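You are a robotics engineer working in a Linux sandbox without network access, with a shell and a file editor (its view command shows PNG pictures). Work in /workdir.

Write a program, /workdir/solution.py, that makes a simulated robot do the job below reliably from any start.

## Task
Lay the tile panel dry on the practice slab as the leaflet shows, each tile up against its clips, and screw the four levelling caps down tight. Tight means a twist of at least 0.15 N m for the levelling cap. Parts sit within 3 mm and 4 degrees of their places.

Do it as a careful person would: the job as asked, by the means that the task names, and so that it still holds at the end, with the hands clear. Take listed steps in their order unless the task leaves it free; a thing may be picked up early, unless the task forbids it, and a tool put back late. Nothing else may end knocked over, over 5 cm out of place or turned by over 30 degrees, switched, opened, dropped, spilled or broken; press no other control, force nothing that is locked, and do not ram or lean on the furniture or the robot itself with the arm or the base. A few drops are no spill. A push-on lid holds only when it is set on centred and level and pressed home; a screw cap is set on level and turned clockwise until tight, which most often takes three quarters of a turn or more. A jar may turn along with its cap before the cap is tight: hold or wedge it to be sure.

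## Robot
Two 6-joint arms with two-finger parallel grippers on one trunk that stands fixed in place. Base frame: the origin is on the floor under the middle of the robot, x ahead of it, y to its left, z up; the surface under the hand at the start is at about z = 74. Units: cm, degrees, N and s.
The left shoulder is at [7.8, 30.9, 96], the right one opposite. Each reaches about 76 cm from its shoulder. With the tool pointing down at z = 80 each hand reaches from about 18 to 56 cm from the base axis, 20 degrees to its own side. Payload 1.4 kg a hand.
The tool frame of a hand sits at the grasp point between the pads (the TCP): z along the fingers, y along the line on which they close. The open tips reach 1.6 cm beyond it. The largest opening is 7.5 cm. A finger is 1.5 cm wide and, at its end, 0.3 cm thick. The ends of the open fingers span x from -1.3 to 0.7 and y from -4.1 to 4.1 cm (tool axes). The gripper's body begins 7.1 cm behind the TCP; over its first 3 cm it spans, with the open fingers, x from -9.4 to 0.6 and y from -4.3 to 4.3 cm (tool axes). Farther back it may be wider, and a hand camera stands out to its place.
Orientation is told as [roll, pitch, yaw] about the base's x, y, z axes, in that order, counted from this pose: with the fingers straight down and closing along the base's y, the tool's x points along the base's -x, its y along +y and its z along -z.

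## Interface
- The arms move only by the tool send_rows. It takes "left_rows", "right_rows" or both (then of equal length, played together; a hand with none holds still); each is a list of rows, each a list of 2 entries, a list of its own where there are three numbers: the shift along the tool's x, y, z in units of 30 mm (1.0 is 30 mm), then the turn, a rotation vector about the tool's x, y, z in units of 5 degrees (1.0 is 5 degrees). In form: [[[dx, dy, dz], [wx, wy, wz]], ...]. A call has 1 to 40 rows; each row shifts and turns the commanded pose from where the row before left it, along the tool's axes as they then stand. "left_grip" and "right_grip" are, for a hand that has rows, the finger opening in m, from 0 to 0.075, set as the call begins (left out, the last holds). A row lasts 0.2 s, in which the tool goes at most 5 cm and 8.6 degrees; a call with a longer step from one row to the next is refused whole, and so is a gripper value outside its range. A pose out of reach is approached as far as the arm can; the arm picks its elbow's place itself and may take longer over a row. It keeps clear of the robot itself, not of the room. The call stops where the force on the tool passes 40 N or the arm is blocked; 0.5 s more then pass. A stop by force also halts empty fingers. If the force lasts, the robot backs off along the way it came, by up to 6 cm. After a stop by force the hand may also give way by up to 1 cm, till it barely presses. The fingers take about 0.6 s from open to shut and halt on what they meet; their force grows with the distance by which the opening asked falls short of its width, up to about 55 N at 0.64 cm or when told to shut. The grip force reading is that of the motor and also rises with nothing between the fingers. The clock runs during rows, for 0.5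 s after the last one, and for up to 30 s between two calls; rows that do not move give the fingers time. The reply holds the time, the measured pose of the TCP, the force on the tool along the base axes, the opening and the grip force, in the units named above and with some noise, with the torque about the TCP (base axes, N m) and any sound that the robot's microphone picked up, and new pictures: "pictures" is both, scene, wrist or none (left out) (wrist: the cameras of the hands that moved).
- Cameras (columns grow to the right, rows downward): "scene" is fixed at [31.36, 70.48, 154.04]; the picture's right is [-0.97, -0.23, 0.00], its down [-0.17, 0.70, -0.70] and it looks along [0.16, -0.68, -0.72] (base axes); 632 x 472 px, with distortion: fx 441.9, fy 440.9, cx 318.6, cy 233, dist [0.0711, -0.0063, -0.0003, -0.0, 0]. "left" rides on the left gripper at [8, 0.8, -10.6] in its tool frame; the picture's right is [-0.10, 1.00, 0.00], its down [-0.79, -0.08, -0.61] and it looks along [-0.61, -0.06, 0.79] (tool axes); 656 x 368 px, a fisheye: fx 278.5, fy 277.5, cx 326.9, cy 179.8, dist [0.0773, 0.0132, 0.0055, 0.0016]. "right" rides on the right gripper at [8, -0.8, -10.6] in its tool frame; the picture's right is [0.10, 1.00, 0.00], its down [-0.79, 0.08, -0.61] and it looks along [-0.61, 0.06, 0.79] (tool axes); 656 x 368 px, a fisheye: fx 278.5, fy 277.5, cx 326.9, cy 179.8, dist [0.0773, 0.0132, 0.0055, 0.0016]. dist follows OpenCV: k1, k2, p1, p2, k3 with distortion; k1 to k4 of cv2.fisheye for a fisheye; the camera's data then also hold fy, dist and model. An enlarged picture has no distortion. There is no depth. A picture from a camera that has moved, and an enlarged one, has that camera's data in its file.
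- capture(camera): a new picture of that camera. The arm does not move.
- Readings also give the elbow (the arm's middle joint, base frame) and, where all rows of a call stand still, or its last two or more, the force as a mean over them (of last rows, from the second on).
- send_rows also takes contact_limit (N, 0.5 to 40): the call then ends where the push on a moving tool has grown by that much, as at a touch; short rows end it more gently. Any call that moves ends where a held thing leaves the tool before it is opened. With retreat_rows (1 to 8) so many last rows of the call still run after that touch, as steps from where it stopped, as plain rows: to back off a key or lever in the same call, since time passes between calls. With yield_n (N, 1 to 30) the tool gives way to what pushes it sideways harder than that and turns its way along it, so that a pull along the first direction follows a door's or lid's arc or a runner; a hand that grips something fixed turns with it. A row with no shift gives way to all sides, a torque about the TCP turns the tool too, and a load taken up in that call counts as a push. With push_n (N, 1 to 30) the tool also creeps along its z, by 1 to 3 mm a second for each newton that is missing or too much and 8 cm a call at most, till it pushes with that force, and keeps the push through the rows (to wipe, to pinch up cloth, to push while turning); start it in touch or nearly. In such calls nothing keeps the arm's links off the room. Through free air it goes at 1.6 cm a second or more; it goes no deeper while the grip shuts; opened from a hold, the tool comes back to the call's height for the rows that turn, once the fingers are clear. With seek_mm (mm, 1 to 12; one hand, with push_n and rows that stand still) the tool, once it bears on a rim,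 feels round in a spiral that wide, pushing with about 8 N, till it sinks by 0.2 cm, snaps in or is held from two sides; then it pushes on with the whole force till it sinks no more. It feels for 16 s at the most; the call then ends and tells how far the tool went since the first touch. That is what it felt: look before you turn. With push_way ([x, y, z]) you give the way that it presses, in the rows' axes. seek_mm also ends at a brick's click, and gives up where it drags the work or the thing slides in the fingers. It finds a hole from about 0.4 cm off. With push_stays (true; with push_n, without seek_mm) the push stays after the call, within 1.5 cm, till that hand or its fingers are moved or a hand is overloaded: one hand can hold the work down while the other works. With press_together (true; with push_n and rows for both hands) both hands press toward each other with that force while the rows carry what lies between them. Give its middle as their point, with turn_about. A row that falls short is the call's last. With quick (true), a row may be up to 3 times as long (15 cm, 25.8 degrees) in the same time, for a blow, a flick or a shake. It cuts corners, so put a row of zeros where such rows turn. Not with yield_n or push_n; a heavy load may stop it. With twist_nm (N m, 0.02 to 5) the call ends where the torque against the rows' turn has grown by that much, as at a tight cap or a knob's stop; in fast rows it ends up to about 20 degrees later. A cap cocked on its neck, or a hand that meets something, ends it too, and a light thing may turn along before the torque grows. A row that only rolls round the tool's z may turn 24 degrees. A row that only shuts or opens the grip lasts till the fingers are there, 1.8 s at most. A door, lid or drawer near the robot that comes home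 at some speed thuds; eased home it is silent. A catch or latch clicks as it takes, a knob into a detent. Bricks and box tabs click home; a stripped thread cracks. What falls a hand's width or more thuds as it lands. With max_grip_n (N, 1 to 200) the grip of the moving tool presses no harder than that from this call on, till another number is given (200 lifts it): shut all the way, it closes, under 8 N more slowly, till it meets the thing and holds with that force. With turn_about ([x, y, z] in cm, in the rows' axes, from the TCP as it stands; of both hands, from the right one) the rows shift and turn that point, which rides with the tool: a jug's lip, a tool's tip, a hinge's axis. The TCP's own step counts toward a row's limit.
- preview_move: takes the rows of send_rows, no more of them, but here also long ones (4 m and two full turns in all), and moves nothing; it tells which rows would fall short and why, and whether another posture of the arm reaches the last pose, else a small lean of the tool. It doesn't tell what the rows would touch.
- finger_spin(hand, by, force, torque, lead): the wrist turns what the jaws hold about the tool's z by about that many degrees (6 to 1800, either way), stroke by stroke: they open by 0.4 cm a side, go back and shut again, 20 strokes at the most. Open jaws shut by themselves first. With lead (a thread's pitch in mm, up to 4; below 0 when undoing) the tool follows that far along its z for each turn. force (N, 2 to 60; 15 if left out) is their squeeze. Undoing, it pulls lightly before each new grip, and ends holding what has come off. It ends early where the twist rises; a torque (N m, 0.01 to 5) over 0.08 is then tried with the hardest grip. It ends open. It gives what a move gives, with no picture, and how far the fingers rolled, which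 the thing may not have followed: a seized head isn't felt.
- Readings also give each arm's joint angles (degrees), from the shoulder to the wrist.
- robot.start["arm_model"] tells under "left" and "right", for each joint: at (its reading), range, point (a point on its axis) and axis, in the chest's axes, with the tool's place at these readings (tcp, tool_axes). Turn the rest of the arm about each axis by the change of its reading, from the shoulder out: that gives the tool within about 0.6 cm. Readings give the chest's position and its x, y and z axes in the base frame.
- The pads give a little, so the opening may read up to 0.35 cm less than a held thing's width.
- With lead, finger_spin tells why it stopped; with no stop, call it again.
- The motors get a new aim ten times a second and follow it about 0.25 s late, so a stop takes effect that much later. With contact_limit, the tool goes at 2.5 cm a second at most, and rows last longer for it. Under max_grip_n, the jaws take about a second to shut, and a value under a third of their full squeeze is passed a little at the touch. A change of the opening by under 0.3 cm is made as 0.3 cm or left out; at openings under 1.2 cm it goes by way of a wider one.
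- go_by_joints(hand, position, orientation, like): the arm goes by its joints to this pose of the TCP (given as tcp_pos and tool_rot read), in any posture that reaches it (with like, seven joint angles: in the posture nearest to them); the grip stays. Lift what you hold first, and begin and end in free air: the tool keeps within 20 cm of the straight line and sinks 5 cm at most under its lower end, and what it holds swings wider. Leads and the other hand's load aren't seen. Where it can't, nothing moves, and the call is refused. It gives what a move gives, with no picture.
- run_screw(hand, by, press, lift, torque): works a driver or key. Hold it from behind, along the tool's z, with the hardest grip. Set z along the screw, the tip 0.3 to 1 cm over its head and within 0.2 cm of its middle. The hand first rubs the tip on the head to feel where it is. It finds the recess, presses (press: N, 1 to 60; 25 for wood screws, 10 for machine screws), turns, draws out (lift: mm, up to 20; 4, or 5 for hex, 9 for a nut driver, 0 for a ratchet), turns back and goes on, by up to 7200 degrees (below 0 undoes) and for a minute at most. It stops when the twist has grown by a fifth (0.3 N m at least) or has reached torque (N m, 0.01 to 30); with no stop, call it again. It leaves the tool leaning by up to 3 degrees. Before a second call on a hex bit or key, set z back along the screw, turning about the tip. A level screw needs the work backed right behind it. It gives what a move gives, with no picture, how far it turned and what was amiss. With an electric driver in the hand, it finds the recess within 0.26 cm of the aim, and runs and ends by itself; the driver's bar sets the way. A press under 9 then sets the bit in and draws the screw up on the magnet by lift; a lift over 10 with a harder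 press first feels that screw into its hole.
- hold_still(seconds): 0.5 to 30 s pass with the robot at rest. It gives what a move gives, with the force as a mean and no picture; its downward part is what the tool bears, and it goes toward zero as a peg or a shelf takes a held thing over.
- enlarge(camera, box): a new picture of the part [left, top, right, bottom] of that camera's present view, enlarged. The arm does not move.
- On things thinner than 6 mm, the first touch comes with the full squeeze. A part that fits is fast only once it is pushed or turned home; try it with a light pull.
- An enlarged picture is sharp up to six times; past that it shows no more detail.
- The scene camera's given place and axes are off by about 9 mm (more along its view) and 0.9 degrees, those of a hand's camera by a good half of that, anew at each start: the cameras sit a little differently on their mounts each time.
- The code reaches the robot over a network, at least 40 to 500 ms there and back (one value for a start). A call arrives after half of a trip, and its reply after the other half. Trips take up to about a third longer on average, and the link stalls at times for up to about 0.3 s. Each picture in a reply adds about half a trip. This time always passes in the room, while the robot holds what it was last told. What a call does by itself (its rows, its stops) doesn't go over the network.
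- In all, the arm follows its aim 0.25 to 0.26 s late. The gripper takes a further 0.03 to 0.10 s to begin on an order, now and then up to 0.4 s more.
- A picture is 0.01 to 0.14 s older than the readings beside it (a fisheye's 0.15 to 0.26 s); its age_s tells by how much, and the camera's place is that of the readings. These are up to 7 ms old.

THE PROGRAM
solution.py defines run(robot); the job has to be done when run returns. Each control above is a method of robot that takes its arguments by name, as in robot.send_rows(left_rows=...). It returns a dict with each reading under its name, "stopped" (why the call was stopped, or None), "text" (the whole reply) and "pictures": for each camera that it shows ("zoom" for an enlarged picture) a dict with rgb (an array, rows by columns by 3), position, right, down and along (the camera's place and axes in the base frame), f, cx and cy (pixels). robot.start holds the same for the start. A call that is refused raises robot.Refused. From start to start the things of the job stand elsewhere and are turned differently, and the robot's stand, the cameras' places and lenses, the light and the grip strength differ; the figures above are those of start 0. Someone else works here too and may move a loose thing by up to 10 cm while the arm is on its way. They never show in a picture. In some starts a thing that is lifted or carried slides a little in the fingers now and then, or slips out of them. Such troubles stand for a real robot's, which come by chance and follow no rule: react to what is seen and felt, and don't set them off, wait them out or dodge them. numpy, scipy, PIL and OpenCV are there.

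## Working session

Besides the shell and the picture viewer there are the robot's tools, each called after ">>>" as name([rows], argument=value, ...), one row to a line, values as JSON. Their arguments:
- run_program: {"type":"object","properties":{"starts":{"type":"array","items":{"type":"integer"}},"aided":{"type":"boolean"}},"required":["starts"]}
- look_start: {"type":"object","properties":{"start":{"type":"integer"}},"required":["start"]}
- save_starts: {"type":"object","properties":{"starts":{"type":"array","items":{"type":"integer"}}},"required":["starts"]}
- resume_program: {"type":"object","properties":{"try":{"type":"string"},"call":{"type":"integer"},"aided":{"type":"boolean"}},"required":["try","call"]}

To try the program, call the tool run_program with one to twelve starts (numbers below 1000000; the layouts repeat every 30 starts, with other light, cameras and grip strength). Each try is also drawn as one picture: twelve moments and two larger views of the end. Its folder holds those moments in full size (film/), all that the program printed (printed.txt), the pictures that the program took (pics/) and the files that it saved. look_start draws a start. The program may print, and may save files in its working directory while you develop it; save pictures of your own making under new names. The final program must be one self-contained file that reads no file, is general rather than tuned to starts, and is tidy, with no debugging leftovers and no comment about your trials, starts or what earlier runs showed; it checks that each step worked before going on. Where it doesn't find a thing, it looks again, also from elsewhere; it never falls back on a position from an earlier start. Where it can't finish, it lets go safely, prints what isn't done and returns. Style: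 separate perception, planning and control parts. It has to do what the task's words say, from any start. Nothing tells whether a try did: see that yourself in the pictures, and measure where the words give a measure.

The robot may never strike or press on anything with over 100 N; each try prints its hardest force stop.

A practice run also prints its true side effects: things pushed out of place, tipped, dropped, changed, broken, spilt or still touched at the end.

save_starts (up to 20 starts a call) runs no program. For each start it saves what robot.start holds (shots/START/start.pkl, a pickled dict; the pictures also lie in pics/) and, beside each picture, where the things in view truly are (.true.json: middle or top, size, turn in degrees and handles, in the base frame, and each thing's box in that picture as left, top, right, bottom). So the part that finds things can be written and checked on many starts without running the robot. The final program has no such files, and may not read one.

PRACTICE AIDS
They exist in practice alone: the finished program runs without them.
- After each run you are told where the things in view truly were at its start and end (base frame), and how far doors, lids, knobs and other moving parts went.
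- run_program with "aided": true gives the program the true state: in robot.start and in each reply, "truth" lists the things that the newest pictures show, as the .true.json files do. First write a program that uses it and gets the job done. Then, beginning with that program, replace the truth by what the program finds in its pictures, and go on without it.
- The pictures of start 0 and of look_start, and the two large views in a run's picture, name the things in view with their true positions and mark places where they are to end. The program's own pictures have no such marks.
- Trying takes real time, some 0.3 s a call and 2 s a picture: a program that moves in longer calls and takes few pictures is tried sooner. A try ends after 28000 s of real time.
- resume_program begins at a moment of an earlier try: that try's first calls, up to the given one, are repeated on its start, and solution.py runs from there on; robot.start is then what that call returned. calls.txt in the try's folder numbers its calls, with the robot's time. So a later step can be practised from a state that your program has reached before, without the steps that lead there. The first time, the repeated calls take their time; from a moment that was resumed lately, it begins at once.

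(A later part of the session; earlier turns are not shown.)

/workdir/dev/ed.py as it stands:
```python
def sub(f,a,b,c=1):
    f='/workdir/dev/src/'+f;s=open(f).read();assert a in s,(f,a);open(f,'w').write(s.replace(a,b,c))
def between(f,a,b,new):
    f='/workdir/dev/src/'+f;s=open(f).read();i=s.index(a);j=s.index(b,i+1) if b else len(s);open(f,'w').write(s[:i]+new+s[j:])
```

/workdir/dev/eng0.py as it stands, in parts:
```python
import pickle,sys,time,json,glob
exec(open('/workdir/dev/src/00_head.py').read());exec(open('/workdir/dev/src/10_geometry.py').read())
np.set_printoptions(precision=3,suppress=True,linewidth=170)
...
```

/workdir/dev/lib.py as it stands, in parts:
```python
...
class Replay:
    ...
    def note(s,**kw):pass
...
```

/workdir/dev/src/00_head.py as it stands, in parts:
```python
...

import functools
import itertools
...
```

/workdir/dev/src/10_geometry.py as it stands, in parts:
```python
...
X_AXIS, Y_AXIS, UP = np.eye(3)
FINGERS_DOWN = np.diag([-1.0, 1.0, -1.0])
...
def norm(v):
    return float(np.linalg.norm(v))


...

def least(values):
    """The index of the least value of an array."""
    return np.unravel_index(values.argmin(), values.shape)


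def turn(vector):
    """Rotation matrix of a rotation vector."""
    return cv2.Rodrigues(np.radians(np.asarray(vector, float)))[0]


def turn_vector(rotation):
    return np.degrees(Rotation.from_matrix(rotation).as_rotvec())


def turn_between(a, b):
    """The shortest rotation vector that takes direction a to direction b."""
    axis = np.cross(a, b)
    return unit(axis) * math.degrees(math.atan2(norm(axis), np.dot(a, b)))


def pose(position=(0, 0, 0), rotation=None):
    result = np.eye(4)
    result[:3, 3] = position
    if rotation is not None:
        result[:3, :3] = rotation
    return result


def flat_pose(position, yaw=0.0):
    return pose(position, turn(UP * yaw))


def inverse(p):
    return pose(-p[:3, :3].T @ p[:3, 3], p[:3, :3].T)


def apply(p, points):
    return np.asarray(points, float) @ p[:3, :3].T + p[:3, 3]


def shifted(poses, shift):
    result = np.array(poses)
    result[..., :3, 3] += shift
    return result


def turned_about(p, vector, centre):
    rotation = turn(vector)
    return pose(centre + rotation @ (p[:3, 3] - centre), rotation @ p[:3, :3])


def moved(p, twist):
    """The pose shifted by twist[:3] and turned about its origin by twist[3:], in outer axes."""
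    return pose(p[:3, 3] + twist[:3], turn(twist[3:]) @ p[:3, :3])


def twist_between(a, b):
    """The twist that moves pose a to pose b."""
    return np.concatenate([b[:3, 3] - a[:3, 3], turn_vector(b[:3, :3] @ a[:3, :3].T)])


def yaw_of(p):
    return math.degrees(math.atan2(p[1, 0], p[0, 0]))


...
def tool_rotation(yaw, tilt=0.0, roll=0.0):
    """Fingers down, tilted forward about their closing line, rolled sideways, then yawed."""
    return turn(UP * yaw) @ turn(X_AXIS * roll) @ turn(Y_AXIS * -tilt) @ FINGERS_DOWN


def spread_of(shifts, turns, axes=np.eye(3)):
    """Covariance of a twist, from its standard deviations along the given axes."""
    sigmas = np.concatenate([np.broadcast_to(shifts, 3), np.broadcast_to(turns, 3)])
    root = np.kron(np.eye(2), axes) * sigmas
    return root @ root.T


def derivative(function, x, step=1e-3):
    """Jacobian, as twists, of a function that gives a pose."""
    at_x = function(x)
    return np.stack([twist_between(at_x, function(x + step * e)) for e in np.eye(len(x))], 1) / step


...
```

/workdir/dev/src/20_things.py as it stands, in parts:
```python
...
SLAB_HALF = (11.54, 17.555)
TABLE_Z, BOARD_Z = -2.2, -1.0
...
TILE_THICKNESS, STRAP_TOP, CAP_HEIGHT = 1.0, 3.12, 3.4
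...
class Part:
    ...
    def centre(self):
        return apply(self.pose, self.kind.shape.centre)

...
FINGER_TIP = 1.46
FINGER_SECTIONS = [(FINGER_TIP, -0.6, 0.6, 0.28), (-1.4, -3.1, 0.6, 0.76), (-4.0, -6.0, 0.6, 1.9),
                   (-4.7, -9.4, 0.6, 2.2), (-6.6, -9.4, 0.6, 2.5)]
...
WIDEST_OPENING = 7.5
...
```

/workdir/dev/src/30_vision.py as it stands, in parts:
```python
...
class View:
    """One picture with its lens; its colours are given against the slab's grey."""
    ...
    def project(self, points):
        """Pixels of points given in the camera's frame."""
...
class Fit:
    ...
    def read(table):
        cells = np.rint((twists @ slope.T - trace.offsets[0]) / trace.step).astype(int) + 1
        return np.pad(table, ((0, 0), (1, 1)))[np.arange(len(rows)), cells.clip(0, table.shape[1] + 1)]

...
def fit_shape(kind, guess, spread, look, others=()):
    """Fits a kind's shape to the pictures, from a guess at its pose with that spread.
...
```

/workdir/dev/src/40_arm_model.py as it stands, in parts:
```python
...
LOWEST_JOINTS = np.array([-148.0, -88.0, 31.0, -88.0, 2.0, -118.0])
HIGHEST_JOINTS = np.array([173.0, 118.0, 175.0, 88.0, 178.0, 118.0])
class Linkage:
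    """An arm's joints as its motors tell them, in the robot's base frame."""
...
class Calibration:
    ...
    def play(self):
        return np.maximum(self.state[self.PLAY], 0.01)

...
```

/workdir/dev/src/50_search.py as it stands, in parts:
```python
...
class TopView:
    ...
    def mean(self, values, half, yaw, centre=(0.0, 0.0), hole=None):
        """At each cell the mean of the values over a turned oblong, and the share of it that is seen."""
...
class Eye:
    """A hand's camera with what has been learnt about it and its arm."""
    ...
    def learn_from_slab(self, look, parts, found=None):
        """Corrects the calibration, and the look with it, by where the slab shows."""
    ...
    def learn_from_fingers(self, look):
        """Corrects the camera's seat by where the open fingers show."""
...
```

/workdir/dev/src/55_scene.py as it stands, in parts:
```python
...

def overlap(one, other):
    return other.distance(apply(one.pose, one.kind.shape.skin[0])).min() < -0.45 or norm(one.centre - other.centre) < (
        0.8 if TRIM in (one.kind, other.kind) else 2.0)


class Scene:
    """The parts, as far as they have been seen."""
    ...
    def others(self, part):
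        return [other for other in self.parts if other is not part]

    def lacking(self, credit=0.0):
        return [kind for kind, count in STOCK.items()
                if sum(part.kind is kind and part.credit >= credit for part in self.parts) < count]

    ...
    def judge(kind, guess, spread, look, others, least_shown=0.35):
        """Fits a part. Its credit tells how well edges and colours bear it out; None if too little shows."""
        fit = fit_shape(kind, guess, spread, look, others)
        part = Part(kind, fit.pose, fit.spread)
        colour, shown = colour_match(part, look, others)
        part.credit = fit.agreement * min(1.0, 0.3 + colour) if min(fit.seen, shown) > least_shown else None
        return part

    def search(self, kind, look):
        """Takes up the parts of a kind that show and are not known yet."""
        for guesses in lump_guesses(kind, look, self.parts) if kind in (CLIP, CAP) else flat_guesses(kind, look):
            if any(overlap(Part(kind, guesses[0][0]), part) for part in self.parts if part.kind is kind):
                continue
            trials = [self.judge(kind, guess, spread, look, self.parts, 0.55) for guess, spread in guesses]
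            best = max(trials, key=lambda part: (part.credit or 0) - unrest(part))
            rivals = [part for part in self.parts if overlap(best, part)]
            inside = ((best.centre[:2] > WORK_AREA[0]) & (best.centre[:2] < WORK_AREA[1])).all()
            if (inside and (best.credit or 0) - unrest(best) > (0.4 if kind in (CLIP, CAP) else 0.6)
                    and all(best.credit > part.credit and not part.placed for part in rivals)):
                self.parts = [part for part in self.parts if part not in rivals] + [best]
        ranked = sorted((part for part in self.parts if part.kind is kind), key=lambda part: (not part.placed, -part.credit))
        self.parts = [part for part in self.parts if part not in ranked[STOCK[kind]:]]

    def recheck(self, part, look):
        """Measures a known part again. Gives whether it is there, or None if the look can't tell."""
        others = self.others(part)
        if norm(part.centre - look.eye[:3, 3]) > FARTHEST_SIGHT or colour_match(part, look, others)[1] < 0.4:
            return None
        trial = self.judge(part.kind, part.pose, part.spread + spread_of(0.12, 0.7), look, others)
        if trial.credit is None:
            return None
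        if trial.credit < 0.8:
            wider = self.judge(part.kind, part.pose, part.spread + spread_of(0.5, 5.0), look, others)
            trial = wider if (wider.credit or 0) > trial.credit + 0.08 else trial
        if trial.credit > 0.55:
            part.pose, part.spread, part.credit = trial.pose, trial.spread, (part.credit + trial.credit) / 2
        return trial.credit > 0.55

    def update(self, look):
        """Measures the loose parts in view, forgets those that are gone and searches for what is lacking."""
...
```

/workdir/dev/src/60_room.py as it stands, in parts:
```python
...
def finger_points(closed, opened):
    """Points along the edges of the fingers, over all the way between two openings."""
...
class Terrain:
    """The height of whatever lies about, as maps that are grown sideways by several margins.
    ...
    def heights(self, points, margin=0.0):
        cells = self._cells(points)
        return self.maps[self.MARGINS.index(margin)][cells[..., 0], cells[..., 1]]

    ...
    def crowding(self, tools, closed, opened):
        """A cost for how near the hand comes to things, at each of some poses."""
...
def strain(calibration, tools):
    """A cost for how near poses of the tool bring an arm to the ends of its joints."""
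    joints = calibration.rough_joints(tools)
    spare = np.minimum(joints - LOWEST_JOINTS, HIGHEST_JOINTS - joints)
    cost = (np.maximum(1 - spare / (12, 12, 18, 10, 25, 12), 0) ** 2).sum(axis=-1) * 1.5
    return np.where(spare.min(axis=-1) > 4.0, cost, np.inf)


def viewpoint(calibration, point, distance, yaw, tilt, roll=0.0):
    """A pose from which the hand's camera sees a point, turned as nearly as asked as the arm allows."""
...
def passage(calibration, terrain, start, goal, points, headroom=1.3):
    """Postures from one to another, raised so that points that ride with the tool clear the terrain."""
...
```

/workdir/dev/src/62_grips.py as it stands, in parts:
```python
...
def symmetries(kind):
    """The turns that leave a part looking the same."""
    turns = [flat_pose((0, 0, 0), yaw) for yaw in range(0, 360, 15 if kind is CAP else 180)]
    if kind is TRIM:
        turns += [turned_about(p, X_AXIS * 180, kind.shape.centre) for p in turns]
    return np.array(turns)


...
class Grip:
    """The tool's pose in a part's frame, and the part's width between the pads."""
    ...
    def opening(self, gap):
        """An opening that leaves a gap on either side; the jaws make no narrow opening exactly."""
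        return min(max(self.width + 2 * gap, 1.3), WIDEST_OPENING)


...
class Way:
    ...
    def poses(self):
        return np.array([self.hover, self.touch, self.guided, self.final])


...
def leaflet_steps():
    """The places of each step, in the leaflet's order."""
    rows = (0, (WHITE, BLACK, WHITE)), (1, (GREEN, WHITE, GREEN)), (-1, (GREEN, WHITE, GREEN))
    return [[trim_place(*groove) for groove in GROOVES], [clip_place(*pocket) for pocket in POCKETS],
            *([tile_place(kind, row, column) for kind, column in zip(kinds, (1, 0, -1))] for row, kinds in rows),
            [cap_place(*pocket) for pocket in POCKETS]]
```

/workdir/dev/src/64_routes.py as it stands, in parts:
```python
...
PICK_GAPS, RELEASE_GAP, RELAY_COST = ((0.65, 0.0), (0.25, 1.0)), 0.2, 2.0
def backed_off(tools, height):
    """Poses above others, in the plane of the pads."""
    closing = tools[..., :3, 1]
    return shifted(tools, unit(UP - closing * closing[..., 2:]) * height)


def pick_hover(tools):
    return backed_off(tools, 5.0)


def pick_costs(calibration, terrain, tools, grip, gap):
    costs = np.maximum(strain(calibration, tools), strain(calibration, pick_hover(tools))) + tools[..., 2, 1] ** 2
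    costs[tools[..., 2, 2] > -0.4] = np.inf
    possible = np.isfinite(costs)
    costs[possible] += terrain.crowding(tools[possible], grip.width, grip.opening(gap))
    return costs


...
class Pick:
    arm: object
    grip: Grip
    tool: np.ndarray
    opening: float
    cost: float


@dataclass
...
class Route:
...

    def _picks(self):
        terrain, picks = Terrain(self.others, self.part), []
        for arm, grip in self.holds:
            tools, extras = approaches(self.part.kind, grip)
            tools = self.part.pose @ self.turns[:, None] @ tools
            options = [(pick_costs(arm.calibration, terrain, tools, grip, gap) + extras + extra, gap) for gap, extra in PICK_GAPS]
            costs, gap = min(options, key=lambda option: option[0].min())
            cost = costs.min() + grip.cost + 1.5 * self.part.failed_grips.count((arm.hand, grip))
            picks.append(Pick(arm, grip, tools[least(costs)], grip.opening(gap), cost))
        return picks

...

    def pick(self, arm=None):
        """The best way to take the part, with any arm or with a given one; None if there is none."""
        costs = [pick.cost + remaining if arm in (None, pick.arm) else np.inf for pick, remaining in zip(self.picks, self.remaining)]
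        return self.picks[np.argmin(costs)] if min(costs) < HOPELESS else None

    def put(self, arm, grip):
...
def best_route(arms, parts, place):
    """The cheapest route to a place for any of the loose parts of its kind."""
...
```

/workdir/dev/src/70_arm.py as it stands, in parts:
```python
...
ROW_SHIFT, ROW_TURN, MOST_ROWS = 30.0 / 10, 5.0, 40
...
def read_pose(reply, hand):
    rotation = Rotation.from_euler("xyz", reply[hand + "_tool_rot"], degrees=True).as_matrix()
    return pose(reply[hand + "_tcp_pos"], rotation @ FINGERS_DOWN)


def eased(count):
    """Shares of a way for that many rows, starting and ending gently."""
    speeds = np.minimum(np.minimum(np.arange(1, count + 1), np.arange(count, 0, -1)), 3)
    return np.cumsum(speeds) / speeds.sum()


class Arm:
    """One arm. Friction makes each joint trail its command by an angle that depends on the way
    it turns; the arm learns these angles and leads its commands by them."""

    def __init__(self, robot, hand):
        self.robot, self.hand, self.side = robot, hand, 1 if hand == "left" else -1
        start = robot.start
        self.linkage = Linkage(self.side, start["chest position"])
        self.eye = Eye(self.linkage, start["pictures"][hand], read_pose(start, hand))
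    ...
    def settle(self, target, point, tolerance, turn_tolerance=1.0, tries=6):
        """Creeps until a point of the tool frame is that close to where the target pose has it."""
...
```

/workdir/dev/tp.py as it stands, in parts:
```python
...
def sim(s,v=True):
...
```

```bash
cd /workdir/dev; sed -i 's/def least(values)/def lowest_at(values)/; s/least(costs)/lowest_at(costs)/g' src/*.py
python3 - <<'EOF'
from ed import *
sub('10_geometry.py','def derivative(','''def spread_at(spread, lever):
    """A twist's spread, told for a point that lies at a lever's end."""
    carry = np.eye(6)
    carry[:3, 3:] = np.radians(np.cross(np.eye(3), lever).T)
    return carry @ spread @ carry.T


def derivative(''')
sub('55_scene.py','def overlap(one, other):','''def settle(part):
    """Refines the pose of a part that seems to lie flat on a known level by taking it that it does."""
    axes = part.pose[:3, :3].T * np.sign(part.pose[2, :3])[:, None]
    lean = turn_between(axes[axes[:, 2].argmax()], UP)
    if norm(lean) > 5:
        return
    corners = apply(turned_about(part.pose, lean, part.centre), part.kind.shape.corners)
    drops = np.array([TABLE_Z, BOARD_Z] if np.any(np.abs(part.centre[:2]) > SLAB_HALF) else [0.0, TILE_THICKNESS]) - corners[:, 2].min()
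    drop = drops[np.abs(drops).argmin()]
    spread = spread_at(part.spread, part.centre - part.pose[:3, 3])
    gain = spread[:, 2:5] @ np.linalg.inv(spread[2:5, 2:5] + np.diag([0.15 + max(0.0, abs(drop) - 0.5), 0.4, 0.4]) ** 2)
    twist = gain @ (drop, *lean[:2])
    part.pose = shifted(turned_about(part.pose, twist[3:], part.centre), twist[:3])


def overlap(one, other):''')
sub('55_scene.py','''                self.parts = [part for part in self.parts if part not in rivals] + [best]
''','''                self.parts = [part for part in self.parts if part not in rivals] + [best]
                settle(best)
''')
sub('55_scene.py','''(part.credit + trial.credit) / 2
''','''(part.credit + trial.credit) / 2
            settle(part)
''')
between('70_arm.py','class Arm:',None,'''class Stopped(Exception):
    """The robot has ended a move by itself: the hand met something, or lost what it held."""


class Arm:
    """One arm. Friction makes each joint trail its command by an angle that depends on the way it
    turns, and a load adds a bias. The arm learns these angles and leads its commands by them."""

    def __init__(self, robot, hand):
        self.robot, self.hand, self.side = robot, hand, 1 if hand == "left" else -1
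        start = robot.start
        self.linkage = Linkage(self.side, start["chest position"])
        self.eye = Eye(self.linkage, start["pictures"][hand], read_pose(start, hand))
        self.calibration = self.eye.calibration
        self.leads = np.array([[-0.52, -2.0, -1.4, -0.65, -0.7, -0.8], [0.52, 1.65, 0.5, 1.1, 0.75, 0.8]])
        self.bias = np.zeros(6)
        self.aim = read_pose(start, hand)
        self.joints, self.slack = self.linkage.joints(self.aim), np.zeros(6)
        self._take(start)
        self.goal = self.posture

    @property
    def tool(self):
        return self.calibration.tool(self.joints, self.slack)

    @property
    def posture(self):
        """The joints' readings without their play."""
        return self.joints - self.calibration.play * self.slack

    @property
    def command(self):
        return self.linkage.joints(self.aim)

    def _take(self, reply):
        """Takes up the readings of a reply; the joints and the tool's pose refine each other."""
        coarse = np.delete(reply[self.hand + "_joint angles"], 2)
        weights = 1 / np.array([0.006] * 3 + [0.03] * 3)
        slope = derivative(self.linkage.tool, coarse) * weights[:, None]
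        misfit = twist_between(self.linkage.tool(coarse), read_pose(reply, self.hand)) * weights
        joints = coarse + np.linalg.solve(slope.T @ slope + np.eye(6) / 0.03 ** 2, slope.T @ misfit)
        self.slack = np.clip(self.slack + (joints - self.joints) / self.calibration.play, -1, 1)
        self.calibration.travel(joints - self.joints)
        self.joints = joints
        self.opening = reply[self.hand + "_grip_width"]
        self.force = np.array(reply[self.hand + "_contact_force"])
        self.moment = np.array(reply[self.hand + "_moment"])
        return reply

    def _rows(self, aims):
        rows = []
        for aim in aims:
            step = inverse(self.aim) @ aim
            shift, spin = step[:3, 3], turn_vector(step[:3, :3])
            parts = max(1, math.ceil(norm(shift) / 4.9), math.ceil(norm(spin) / 8.5))
            for i in range(parts):
                along = turn(spin * i / parts).T @ shift / parts
                rows.append([(along / ROW_SHIFT).tolist(), (spin / parts / ROW_TURN).tolist()])
            self.aim = aim
        return rows

    def send(self, commands, opening=None, **options):
        """Plays joint commands as rows. Gives the last reply."""
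        rows = self._rows([self.linkage.tool(np.clip(command, LOWEST_JOINTS + 0.5, HIGHEST_JOINTS - 0.5)) for command in commands])
        if opening is not None:
            options[self.hand + "_grip"] = min(max(opening, 0.0), WIDEST_OPENING) / 100
        for first in range(0, len(rows), MOST_ROWS):
            reply = self._take(self.robot.send_rows(**{self.hand + "_rows": rows[first:first + MOST_ROWS]}, **options))
            if reply["stopped"] or "out of reach" in reply["text"]:
                self.take_aim()
                raise Stopped(reply["stopped"] or "out of reach")
        return reply

    def take_aim(self):
        """Sets the command anew where the arm stands, after the robot has changed it by itself."""
        for lift in (0.0, 0.5, 1.5, 3.0):
            joints = np.clip(self.joints + self.leads.mean(axis=0), LOWEST_JOINTS + 3, HIGHEST_JOINTS - 3)
            self.aim = self.linkage.tool(joints + lift * np.array([0, -1, 0.5, 0, 0, 0]))
            angles = Rotation.from_matrix(self.aim[:3, :3] @ FINGERS_DOWN).as_euler("xyz", degrees=True)
            with contextlib.suppress(self.robot.Refused):
                self._take(self.robot.go_by_joints(hand=self.hand, position=self.aim[:3, 3].tolist(),
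                                                   orientation=angles.tolist(), like=np.insert(self.joints, 2, 0.0).tolist()))
                break
        self.goal = self.posture

    def lead(self, directions):
        return np.where(directions > 0, self.leads[1], self.leads[0]) + self.bias

    def follow(self, postures, speeds, opening=None, touching=False, **options):
        """Moves through the postures, to each at about so many cm a row.
        In touch with something, the arm goes on from its last goal and so keeps its push."""
        way = np.array([self.goal if touching else self.posture, *postures])
        tools = [self.linkage.tool(posture) for posture in way]
        steps = [twist_between(a, b) for a, b in zip(tools, tools[1:])]
        lengths = np.cumsum([0.0] + [max(norm(step[:3]) / speed, norm(step[3:]) / min(4 * speed, 7.5), 1e-6)
                                     for step, speed in zip(steps, np.broadcast_to(speeds, len(steps)))])
        count = math.ceil(lengths[-1] + min(lengths[-1], 2))
        timed = np.stack([np.interp(np.r_[0, eased(count)] * lengths[-1], lengths, angles) for angles in way.T], 1)
        commands, directions, run = self._led(timed)
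        self.send(commands, opening, **options)
        self.goal = way[-1]
        self.slack = np.where(run > 1.5, directions, self.slack)
        REC.note(tag="follow", hand=self.hand, q=self.joints, cmd=self.command, goal=self.goal, dirs=directions, run=run, bias=self.bias.copy(), leads=self.leads.copy(), slack=self.slack, load=getattr(self, "load", None))  # DEV
        return directions * (run > 1.0)

    def glide(self, tools, speeds, opening=None, touching=False, **options):
        """Moves the tool along straight lines through some poses."""
        postures, paces = [], []
        start = self.calibration.tool(self.goal, 0.0) if touching else self.tool
        for a, b, speed in zip([start, *tools], tools, np.broadcast_to(speeds, len(tools))):
            twist = twist_between(a, b)
            count = 1 + int(max(norm(twist[:3]) / 1.5, norm(twist[3:]) / 5))
            postures += [self.calibration.joints(moved(a, twist * (i + 1) / count)) for i in range(count)]
            paces += [speed] * count
        return self.follow(postures, paces, opening, touching, **options)

    def _led(self, timed):
        """Commands that lead each joint along its timed angles. Small turns back are left out."""
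        ahead, directions, run = self.command - timed[0], np.zeros(6), np.zeros(6)
        commands, held = [], timed[0].copy()
        for i, posture in enumerate(timed[1:], 1):
            coming = np.sign(timed[i:] - timed[i - 1:-1])
            same_way = np.cumprod(coming == coming[0], axis=0).sum(axis=0)
            stretch = timed[i - 1 + same_way, np.arange(6)] - held
            going = (np.abs(stretch) > 0.08) | (coming[0] == directions)
            going &= (posture - held) * coming[0] > 0
            run = np.where(going, np.where(coming[0] == directions, run, 0) + np.abs(posture - held), run)
            directions = np.where(going, coming[0], directions)
            ahead = np.where(going, self.lead(directions) + self.calibration.play * directions, ahead)
            if i == 1:
                commands.append(held + ahead)
            held = np.where(going, posture, held)
            commands.append(held + ahead)
        return commands, directions, run

    def learn_leads(self, directions):
        """Learns from how the joints trail after they have turned these ways in free air."""
        misfit = np.clip(self.command - self.joints - self.lead(directions), -1.5, 1.5) * (directions != 0)
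        self.leads[(directions > 0).astype(int), np.arange(6)] += 0.1 * misfit
        self.bias += 0.4 * misfit

    def relax(self):
        """Takes the push out of the arm, so that it stays put when it is freed."""
        self.send([self.joints + self.leads.mean(axis=0) + self.bias / 2])
        self.goal = self.posture

    def grip(self, opening, force=None):
        self.send([self.command], opening, **({"max_grip_n": force} if force else {}))

    def picture(self):
        """A picture from the hand's camera once the arm has come to rest."""
        pictures = self.send([self.command], pictures="wrist")["pictures"]
        return (pictures if self.hand in pictures else self.robot.capture(camera=self.hand)["pictures"])[self.hand]

    def look(self, closely=None):
        """Takes a picture and, if points are given, an enlarged one round them."""
        look = self.eye.look([self.picture()], self.joints, self.slack, self.opening)
        if closely is not None:
            self.enlarge(look, closely)
        return look

    def enlarge(self, look, points):
        wide = look.views[0]
        pixels = wide.project(look.in_camera(points))
        half = np.clip(np.ptp(pixels, axis=0).max() / 2 + 12, 60, 150)
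        middle = np.clip((pixels.min(axis=0) + pixels.max(axis=0)) / 2, half, wide.size - half)
        box = [int(v) for v in (*(middle - half), *(middle + half))]
        look.views.append(View(self.robot.enlarge(camera=self.hand, box=box)["pictures"]["zoom"], self.eye.grey))
''')
sub('00_head.py','import functools','import contextlib\nimport functools')
EOF
cat > src/66_pushes.py <<'EOF'


# =============================================================================
# Planning: pushing a part along with both fingertips
# =============================================================================

PUSH_RUN_UP = 0.5


@dataclass
class Push:
    """tool: the pose at which the fingers just touch the part."""
    arm: object
    tool: np.ndarray
    direction: np.ndarray
    opening: float
    cost: float


def plan_push(arms, terrain, point, direction, opening, heights):
    """Fingers side by side behind a point of a part's side, which reaches over these heights."""
    sections = np.array(FINGER_SECTIONS[::-1]).T
    zs = np.arange(FINGER_TIP, -2.0, -0.05)
    profile = np.concatenate([np.c_[np.interp(zs, sections[0], xs), 0 * zs, zs] for xs in sections[1:3]])
    yaw, pushes = math.degrees(math.atan2(direction[1], direction[0])), []
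    for arm, about, tilt, roll in itertools.product(arms, (0, 180), (-15, 0, 10, 20, 27, 34, 40, 46), (0,)):
        rotation = tool_rotation(yaw + about, tilt, roll)
        points = profile @ rotation.T
        lift = heights[0] - points[:, 2].min()
        front = (points[points[:, 2] + lift < heights[1]] @ direction).max()
        tool = pose((*(point - direction * front)[:2], lift), rotation)
        start = shifted(tool, -direction * PUSH_RUN_UP)
        overhang = max(tilt if about else 42 - tilt, 0)
        cost = (strain(arm.calibration, np.array([start, shifted(start, UP * 3), shifted(tool, direction * 1.5)])).max()
                + terrain.crowding(start[None], opening, opening)[0] + (overhang / 35) ** 2 + max(tilt - 25, 0) / 40)
        pushes.append(Push(arm, tool, direction, opening, cost))
    best = min(pushes, key=lambda push: push.cost)
    return best if best.cost < HOPELESS else None
EOF
cat > src/80_skills.py <<'EOF'


# =============================================================================
# Control: looking about, taking a part, setting it down, pushing it
# =============================================================================

PARKING = (28.0, 42.0, 96.0)
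FIRST_VIEWS = [((36, 12, 97), -20, 10), ((34, 22, 104), -30, 25), ((36, 4, 102), 0, 20), ((40, 26, 98), -55, 10)]
SLAB_VIEWS = [(24, -30, 10, 0), (20, -85, 0, 12), (22, 45, 15, -10), (19, 0, 28, 0)]
BOARD_VIEWS = [(6, 26, 10), (6, 38, 10), (-13, 38, 0), (-13, 26, 0)]
GRIP_FORCE = {"tile": 45, "trim": 50, "clip": 30, "cap": 25}


class Hands:
    """Both arms, one at a time, and the scene that they keep in view."""

    def __init__(self, robot):
        self.arms = [Arm(robot, hand) for hand in ("left", "right")]
        self.scene = Scene()
        self.busy = list(self.arms)
        self.held = self.grip = None

    def _move(self, arm, posture, opening=None):
        points = [finger_points(*sorted((round(arm.opening, 1), round(opening or arm.opening, 1)))), HAND_BODY]
        if self.held is not None:
            shape = self.held.kind.shape
            points.append(apply(inverse(self.grip.tool), np.r_[shape.corners, shape.points]))
        way = passage(arm.calibration, Terrain(self.scene.others(self.held)), arm.posture, posture, np.concatenate(points))
        arm.learn_leads(arm.follow(way, [2.5] + [3.0 if self.held else 4.0] * (len(way) - 2) + [1.5], opening))

    def park(self, arm):
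        self._move(arm, arm.linkage.joints(pose(np.multiply(PARKING, (1, arm.side, 1)), tool_rotation(0))))
        self.busy.remove(arm)

    def use(self, arm):
        for other in [other for other in self.busy if other is not arm]:
            self.park(other)
        self.busy = [arm]

    def travel(self, arm, tool, opening=None):
        self.use(arm)
        self._move(arm, arm.calibration.joints(tool), opening)

    def look(self, arm, closely=None):
        """Takes pictures, and corrects the arm's calibration if the slab shows in them."""
        look = arm.look(closely)
        if self.held is not None:
            self.held.pose = look.tool @ inverse(self.grip.tool)
        before = look.tool  # DEV
        look.anchored = arm.eye.learn_from_slab(look, self.scene.parts)
        REC.note(tag="look", hand=arm.hand, eye=look.eye, tool=look.tool, pred=before, ok=look.anchored, fit=arm.eye.last and (arm.eye.last.agreement, arm.eye.last.seen), grey=arm.eye.grey, w=look.opening, nv=len(look.views), parts=[(p.kind.name, p.pose, p.placed) for p in self.scene.parts])  # DEV
        return look

    def view(self, arm, point, distance, yaw, tilt, roll=0.0, closely=None):
        """A look at a point, or None where the arm can't get one."""
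        tool = viewpoint(arm.calibration, np.array(point, float), distance, yaw, tilt, roll)
        if tool is None:
            return None
        self.travel(arm, tool, WIDEST_OPENING)
        return self.look(arm, closely)

    def find_slab(self, arm):
        self.use(arm)
        for position, yaw, tilt in FIRST_VIEWS:
            tool = pose(np.multiply(position, (1, arm.side, 1)), tool_rotation(yaw * arm.side, tilt))
            self._move(arm, arm.linkage.joints(tool), WIDEST_OPENING)
            if arm.eye.find_slab(arm.picture(), arm.joints, arm.slack, arm.opening):
                return True
        return False

    def calibrate(self, arm):
        """Learns the arm's errors from looks at the slab and at its own fingers."""
        fingers_seen = 0
        for distance, yaw, tilt, roll in SLAB_VIEWS:
            look = self.view(arm, (0, 3 * arm.side, 0), distance, yaw * arm.side, tilt, roll * arm.side)
            if look is not None and fingers_seen < 2:
                arm.enlarge(look, apply(look.tool, [(0, 4.5, 1.5), (0, -4.5, -2)]))
                fingers_seen += arm.eye.learn_from_fingers(look)

    def survey(self, arm):
        for x, y, tilt in BOARD_VIEWS:
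            look = self.view(arm, (x, y * arm.side, BOARD_Z), 30, 0, tilt)
            if look is not None:
                self.scene.update(look)

    def nearest_arm(self, point):
        return min(self.arms, key=lambda arm: norm(apply(arm.calibration.base, arm.linkage.shoulder) - point))

    def search_round(self, point, kind):
        """Looks for what is lacking of a kind: first round a point, then all over the bench."""
        spots = [(x, y, BOARD_Z) for x in (-14, 0, 14) for y in range(-45, 46, 15)]
        spots.sort(key=lambda spot: norm(spot - point))
        for spot, yaw in [(point, 0), (point, 40), (point, -40)] + [(spot, 0) for spot in spots]:
            if kind not in self.scene.lacking():
                break
            look = self.view(self.nearest_arm(spot), spot, 26, yaw, 10)
            if look is not None:
                self.scene.update(look)
        return kind not in self.scene.lacking()

    def approach(self, route):
        """Brings a hand over a part and looks at it from there. Gives the pick, if the part is still there."""
        part, pick = route.part, route.pick()
        for _ in range(3):
            if pick is None:
                break
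            self.travel(pick.arm, pick_hover(pick.tool), WIDEST_OPENING if pick.opening < 4 else pick.opening)
            planned = pick.tool
            self.scene.update(self.look(pick.arm, apply(part.pose, part.kind.shape.corners)))
            if part not in self.scene.parts:
                break
            pick = route.renew(self.scene.others(part), pick)
            if pick is not None and np.all(np.abs(twist_between(planned, pick.tool)) < (1.5, 1.5, 1.5, 10, 10, 10)):
                return pick
        return None

    def take(self, part, pick):
        """Takes a part from its hover. Gives whether the hand holds it."""
        arm = pick.arm
        arm.glide([backed_off(pick.tool, 3.2), backed_off(pick.tool, 1.0), pick.tool], (1.0, 0.9, 0.5), pick.opening)
        print("   at", twist_between(pick.tool, arm.tool))  # DEV
        arm.grip(0.0, GRIP_FORCE[part.kind.sort])
        holds = -0.45 < arm.opening - pick.grip.width < 0.6 and arm.opening > 0.08
        print("   width", arm.opening, pick.grip.width)  # DEV
        if holds:
            arm.load = part.kind.sort  # DEV
            self.held, self.grip = part, Grip(pick.grip.tool, pick.grip.width)
        else:
            arm.grip(pick.opening)
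            part.failed_grips.append((arm.hand, pick.grip))
        arm.learn_leads(arm.glide([backed_off(arm.tool, 3.0)], 0.8))
        return holds

    def measure_grip(self, arm):
        """Looks how the part sits in the hand. Gives by how far its corners differ from what was thought."""
        part, shape = self.held, self.held.kind.shape
        look = self.look(arm, apply(arm.tool @ inverse(self.grip.tool), shape.corners))
        guess, best = look.tool @ inverse(self.grip.tool), None
        for shifts, turns in ((0.2, 0.06, 0.2), (1.5, 3, 1.5)), ((0.7, 0.1, 0.7), (10, 15, 5)):
            spread = spread_at(spread_of(shifts, turns, look.tool[:3, :3]), guess[:3, 3] - look.tool[:3, 3])
            fit = fit_shape(part.kind, guess, spread, look, self.scene.others(part))
            if best is None or fit.agreement > best.agreement + 0.1:
                best = fit
            if best.agreement > 0.8:
                break
        if best.holds(0.5, 0.2):
            part.pose, self.grip.tool = best.pose, inverse(best.pose) @ look.tool
        print(f"   grip {best.agreement:.2f} {best.seen:.2f}", twist_between(inverse(look.tool) @ guess, inverse(self.grip.tool)), look.anchored)  # DEV
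        REC.note(tag="grip", kind=part.kind.name, pose=part.pose, guess=guess)  # DEV
        return np.linalg.norm(apply(part.pose, shape.corners) - apply(guess, shape.corners), axis=1).max()

    def bring(self, route, arm):
        """Carries the held part to over where it is to be set down. Gives the put."""
        self.measure_grip(arm)
        for _ in range(3):
            put = route.put(arm, self.grip)
            if put is None:
                break
            self.travel(arm, put.tools[0])
            if self.measure_grip(arm) < 0.6:
                break
        return put

    def lower(self, arm, way, press=0.15, overtravel=0.7):
        """Brings the held part down and up against its guides."""
        touch, guided, final = (shifted(p, -UP * press) @ self.grip.tool for p in (way.touch, way.guided, way.final))
        beyond = np.sign((way.guided - way.touch)[:3, 3].round(3)) * overtravel
        above = shifted(touch, (way.hover - way.touch)[:3, 3] * 0.75)
        print("   hover", twist_between(way.hover, self.held.pose))  # DEV
        arm.glide([above, touch], (0.4, 0.4))
        print("   touch", twist_between(way.touch, arm.tool @ inverse(self.grip.tool)))  # DEV
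        if norm(beyond):
            arm.glide([shifted(guided, beyond)], 0.25, touching=True)
            print("   swept", twist_between(way.guided, arm.tool @ inverse(self.grip.tool)))  # DEV
            self.measure_grip(arm)  # DEV
            print("   seen ", twist_between(way.guided, self.held.pose))  # DEV
        if norm(final - guided) > 0.01:
            arm.glide([shifted(final, beyond / 2)], 0.3, touching=True)
            print("   final", twist_between(way.final, arm.tool @ inverse(self.grip.tool)))  # DEV

    def release(self, arm, rest):
        """Lets go of the held part, which should come to rest at that pose, and backs off."""
        part, grip = self.held, self.grip
        arm.relax()
        self.held = self.grip = None
        arm.grip(grip.opening(RELEASE_GAP))
        arm.bias[:] = 0
        arm.load = None  # DEV
        part.pose, part.spread = rest, spread_of(0.15, 1.5)
        arm.glide([backed_off(arm.tool, 1.5), backed_off(arm.tool, 5.0)], (0.5, 1.2))
        arm.grip(WIDEST_OPENING)

    def push(self, push, distance):
        arm = push.arm
        start = shifted(push.tool, -push.direction * PUSH_RUN_UP)
        self.travel(arm, shifted(start, UP * 2.5), push.opening)
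        self.look(arm)
        arm.glide([start, shifted(push.tool, push.direction * distance)], (0.5, 0.25))
        print("   pushed", twist_between(push.tool, arm.tool))  # DEV
        back = shifted(arm.tool, -push.direction * 0.4)
        arm.glide([back, shifted(back, UP * 4.5)], (0.4, 1.2))
EOF
python3 - <<'EOF'
from ed import *
sub('64_routes.py','''    def pick(self, arm=None):
        """The best way to take the part, with any arm or with a given one; None if there is none."""
        costs = [pick.cost + remaining if arm in (None, pick.arm) else np.inf for pick, remaining in zip(self.picks, self.remaining)]
        return self.picks[np.argmin(costs)] if min(costs) < HOPELESS else None
''','''    def pick(self):
        """The best way to take the part; None if there is none."""
        costs = [pick.cost + remaining for pick, remaining in zip(self.picks, self.remaining)]
        return self.picks[np.argmin(costs)] if min(costs) < HOPELESS else None

    def renew(self, others, begun):
        """The best pick after a closer look; the one that is begun is kept unless another is much better."""
        self.others, self.terrain = others, Terrain(others)
        self.picks = self._picks(begun.tool)
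        return self.pick()
''')
sub('64_routes.py','''    def _picks(self):''','''    def _picks(self, begun=None):''')
sub('64_routes.py','''            options = [(pick_costs(''','''            if begun is not None:
                extras = extras + np.minimum(np.linalg.norm((tools - begun) * (4, 4, 4, 1), axis=(-2, -1)) / 2, 1.0)
            options = [(pick_costs(''')
sub('30_vision.py','''    opening: float

    def in_camera''','''    opening: float
    anchored: bool = False

    def in_camera''')
EOF
cat > exp/e6.py <<'EOF'


np.set_printoptions(precision=2,suppress=True,linewidth=170)
def desc(T):
    y=T[:3,1];return f'{T[:3,3].round(1)} yaw{math.degrees(math.atan2(-y[0],y[1])):.0f} t{math.degrees(math.asin(-T[2,0])):.0f} r{math.degrees(math.asin(y[2])):.0f}'
def err(part,place):
    return min((twist_between(place.pose,part.pose@s) for s in symmetries(part.kind)),key=lambda t:norm(t[3:]))
def inspect(h,arm,part,place):
    look=h.look(arm,apply(part.pose,part.kind.shape.corners))
    t=Scene.judge(part.kind,part.pose,spread_of(.25,2.5),look,h.scene.others(part))
    if t.credit is not None and t.credit>0.5:part.pose,part.spread=t.pose,t.spread
    print('   rest',t.credit,err(t,place),'sd',np.sqrt(np.diag(t.spread)),look.anchored);REC.note(tag='rest',kind=part.kind.name,pose=t.pose)
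def run(robot):
    h=Hands(robot)
    for a in h.arms:
        assert h.find_slab(a);h.calibrate(a);h.survey(a)
    print('parts',len(h.scene.parts),[k.name for k in h.scene.lacking()])
    for step in leaflet_steps()[:5]:
        step.sort(key=lambda pl:-best_route(h.arms,h.scene.parts,pl).cost)
        for place in step:
            for attempt in range(4):
              try:
                r=best_route(h.arms,h.scene.parts,place)
                if r is None:h.search_round(np.zeros(3),place.kind);continue
                pk=h.approach(r)
                if pk is None:print('no pick');continue
                print(f'#{REC.n} {place.name}: {pk.arm.hand} {desc(pk.tool)} cost {r.cost:.1f}')
                if not h.take(r.part,pk):continue
                pu=h.bring(r,pk.arm);print(f'  #{REC.n} put',pu.is_final,desc(pu.tools[-1]),round(pu.cost,1))
                h.lower(pk.arm,pu.way)
                f=pu.way.final;rest=flat_pose((*f[:2,3],0),yaw_of(f)) if not pu.is_final else shifted(place.pose,X_AXIS*.7*np.sign(place.pose[0,3])*(place.kind.sort=='tile'))
                h.release(pk.arm,rest)
                inspect(h,pk.arm,r.part,place)
                if pu.is_final:
                    row=np.sign(place.pose[0,3])
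                    if place.kind.sort=='tile' and row:
                        col=np.sign(place.pose[1,3]);pt=np.array((r.part.pose[0,3]+2.5*row,place.pose[1,3]-col*1.0,0))
                        p=plan_push(h.arms,Terrain(h.scene.parts),pt,-row*X_AXIS,6.8,(.3,.95))
                        print('  push',p and (p.arm.hand,desc(p.tool),round(p.cost,1)))
                        if p:
                            h.push(p,abs(r.part.pose[0,3]-place.pose[0,3])+.6);r.part.pose=place.pose;inspect(h,p.arm,r.part,place)
                    r.part.placed=True;break
              except Stopped as e:
                print('STOPPED',e);h.held=h.grip=None
                for a in h.busy:a.grip(7.5);a.glide([shifted(a.tool,UP*4)],1)
    for a in list(h.busy):h.park(a)
EOF
./mk.sh exp/e6.py; timeout 500 python3 - <<'EOF'
exec(open('/workdir/dev/tp.py').read().split("if __name__")[0])
for s in (0,6,12,14,26,9):sim(s,False)
EOF
```

```text
2049 ../solution.py
0 [55.1 -1.9] worst 4.6 relays 0 20s []
6 [55.  4.] worst 3.4 relays 1 21s []
12 [55.  9.] worst 4.5 relays 1 21s []
14 [ 46.9 -11.6] worst 2.3 relays 0 20s []
26 [55. -6.] worst 4.7 relays 1 21s []
9 [ 49.5 -11.6] worst 2.0 relays 0 20s []
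```

>>> run_program(starts=[24])

```text
start 24: the program crashed; ended at 598 s after 280 calls; force stops 0; side effects: tp base is still touched; picture: runs/010_start24/film.png
truly, at the start (base frame, cm): black brick tile middle [32.4, -28.8, 75.7], turned 0.0 degrees; white brick tile middle [34.3, 36.0, 75.7], turned 0.0 degrees; white brick tile middle [47.0, 44.0, 75.7], turned 2.0 degrees; white brick tile middle [26.7, -37.2, 75.7], turned -7.0 degrees; green brick tile middle [34.3, 44.0, 75.7], turned 0.0 degrees; green brick tile middle [34.3, 28.0, 75.7], turned 2.0 degrees; white brick tile middle [47.0, 28.0, 75.7], turned -2.0 degrees; green brick tile middle [47.0, 36.0, 75.7], turned 0.0 degrees; green brick tile middle [32.1, -20.8, 75.7], turned 4.0 degrees; levelling clip middle [45.0, -20.4, 76.8], turned 88.0 degrees; levelling clip middle [42.5, -25.5, 76.8], turned 2.0 degrees; levelling clip middle [45.3, -31.2, 76.8], turned -69.0 degrees; levelling clip middle [42.9, -37.1, 76.8], turned 2.0 degrees; edge trim middle [49.6, -28.2, 75.9], turned 2.0 degrees; edge trim middle [54.0, -34.9, 75.9], turned 10.0 degrees; levelling cap middle [57.0, 45.0, 76.9], turned -90.0 degrees
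truly, at the end (base frame, cm): black brick tile middle [41.6, 5.6, 76.7], turned 14.0 degrees; white brick tile middle [40.8, -2.7, 76.7], turned -120.0 degrees; white brick tile middle [45.0, 14.2, 76.8], turned 90.0 degrees; white brick tile middle [40.7, -5.8, 77.9], turned 126.0 degrees; green brick tile middle [34.3, 44.0, 75.7], turned 0.0 degrees; green brick tile middle [34.3, 28.0, 75.7], turned 2.0 degrees; white brick tile middle [47.0, 28.0, 75.7], turned -2.0 degrees; green brick tile middle [46.9, -7.0, 77.7], turned -133.0 degrees; green brick tile middle [32.1, -20.8, 75.7], turned 4.0 degrees; levelling clip middle [42.3, 9.1, 77.5], turned 90.0 degrees; levelling clip middle [38.6, -0.4, 77.5], turned 84.0 degrees; levelling clip middle [47.7, 9.1, 77.5], turned 90.0 degrees; levelling clip middle [48.5, 0.8, 77.8], turned 82.0 degrees; edge trim middle [45.1, 19.9, 76.5], turned -90.0 degrees; edge trim middle [45.0, -12.0, 76.5], turned -90.0 degrees; levelling cap middle [57.0, 45.0, 76.9], turned -90.0 degrees
ch [ 0.24 -0.02  0.71  0.29 -0.48  0.44]
   swept [ 0.26  0.33  0.73  0.09 -0.54 -0.89]
   grip 0.83 0.77 [-0.03 -0.   -0.02  0.28 -3.03 -0.02] True
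   seen  [ 0.24  0.38  0.76  3.12 -0.83 -0.91]
   final [ 0.39  0.64  1.    3.62 -1.03  0.22]
   rest 0.5513307984790875 [ 0.33 -0.01  0.34  1.82  0.64 -0.48] sd [0.03 0.12 0.1  1.01 2.42 0.19] False
#265 the green tile in row 1, column -1: left [-0.4 32.1  0.9] yaw-0 t46 r-0 cost 2.8
   at [-0.07  0.21 -0.07  0.17 -0.22 -0.  ]
   width 4.9 5.0
   grip 0.76 0.81 [ 0.08 -0.    0.09 -0.06  0.17  0.08] True
   grip 0.63 0.81 [ 0.01 -0.01 -0.03  0.02 -0.11  0.19] True
  #273 put True [ 6.6 -8.3  2.3] yaw-90 t45 r-14 1.3
   hover [ -0.06   0.08  -0.31  41.51  20.77 173.52]
STOPPED stopped in row 40 (left hand): the arm was blocked; the commanded pose is now the measured one
Traceback (most recent call last):
  File "solution.py", line 2010, in run
    h.lower(pk.arm,pu.way)
    ~~~~~~~^^^^^^^^^^^^^^^
  File "solution.py", line 1949, in lower
    arm.glide([above, touch], (0.4, 0.4))
    ~~~~~~~~~^^^^^^^^^^^^^^^^^^^^^^^^^^^^
  File "solution.py", line 1726, in glide
    return self.follow(postures, paces, opening, touching, **options)
           ~~~~~~~~~~~^^^^^^^^^^^^^^^^^^^^^^^^^^^^^^^^^^^^^^^^^^^^^^^
  File "solution.py", line 1711, in follow
    self.send(commands, opening, **options)
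    ~~~~~~~~~^^^^^^^^^^^^^^^^^^^^^^^^^^^^^^
  File "solution.py", line 1682, in send
    raise Stopped(reply["stopped"] or "out of reach")
<run_path>.Stopped: stopped in row 40 (left hand): the arm was blocked; the commanded pose is now the measured one

During handling of the above exception, another exception occurred:

Traceback (most recent call last):
  File "solution.py", line 2049, in run
    REC=_Rec(robot);_run(REC)
                    ~~~~^^^^^
  File "solution.py", line 2025, in run
    for a in h.busy:a.grip(7.5);a.glide([shifted(a.tool,UP*4)],1)
                    ~~~~~~^^^^^
  File "solution.py", line 1759, in grip
    self.send([self.command], opening, **({"max_grip_n": force} if force else {}))
    ~~~~~~~~~^^^^^^^^^^^^^^^^^^^^^^^^^^^^^^^^^^^^^^^^^^^^^^^^^^^^^^^^^^^^^^^^^^^^^
  File "solution.py", line 1682, in send
    raise Stopped(reply["stopped"] or "out of reach")
<run_path>.Stopped: out of reach
```

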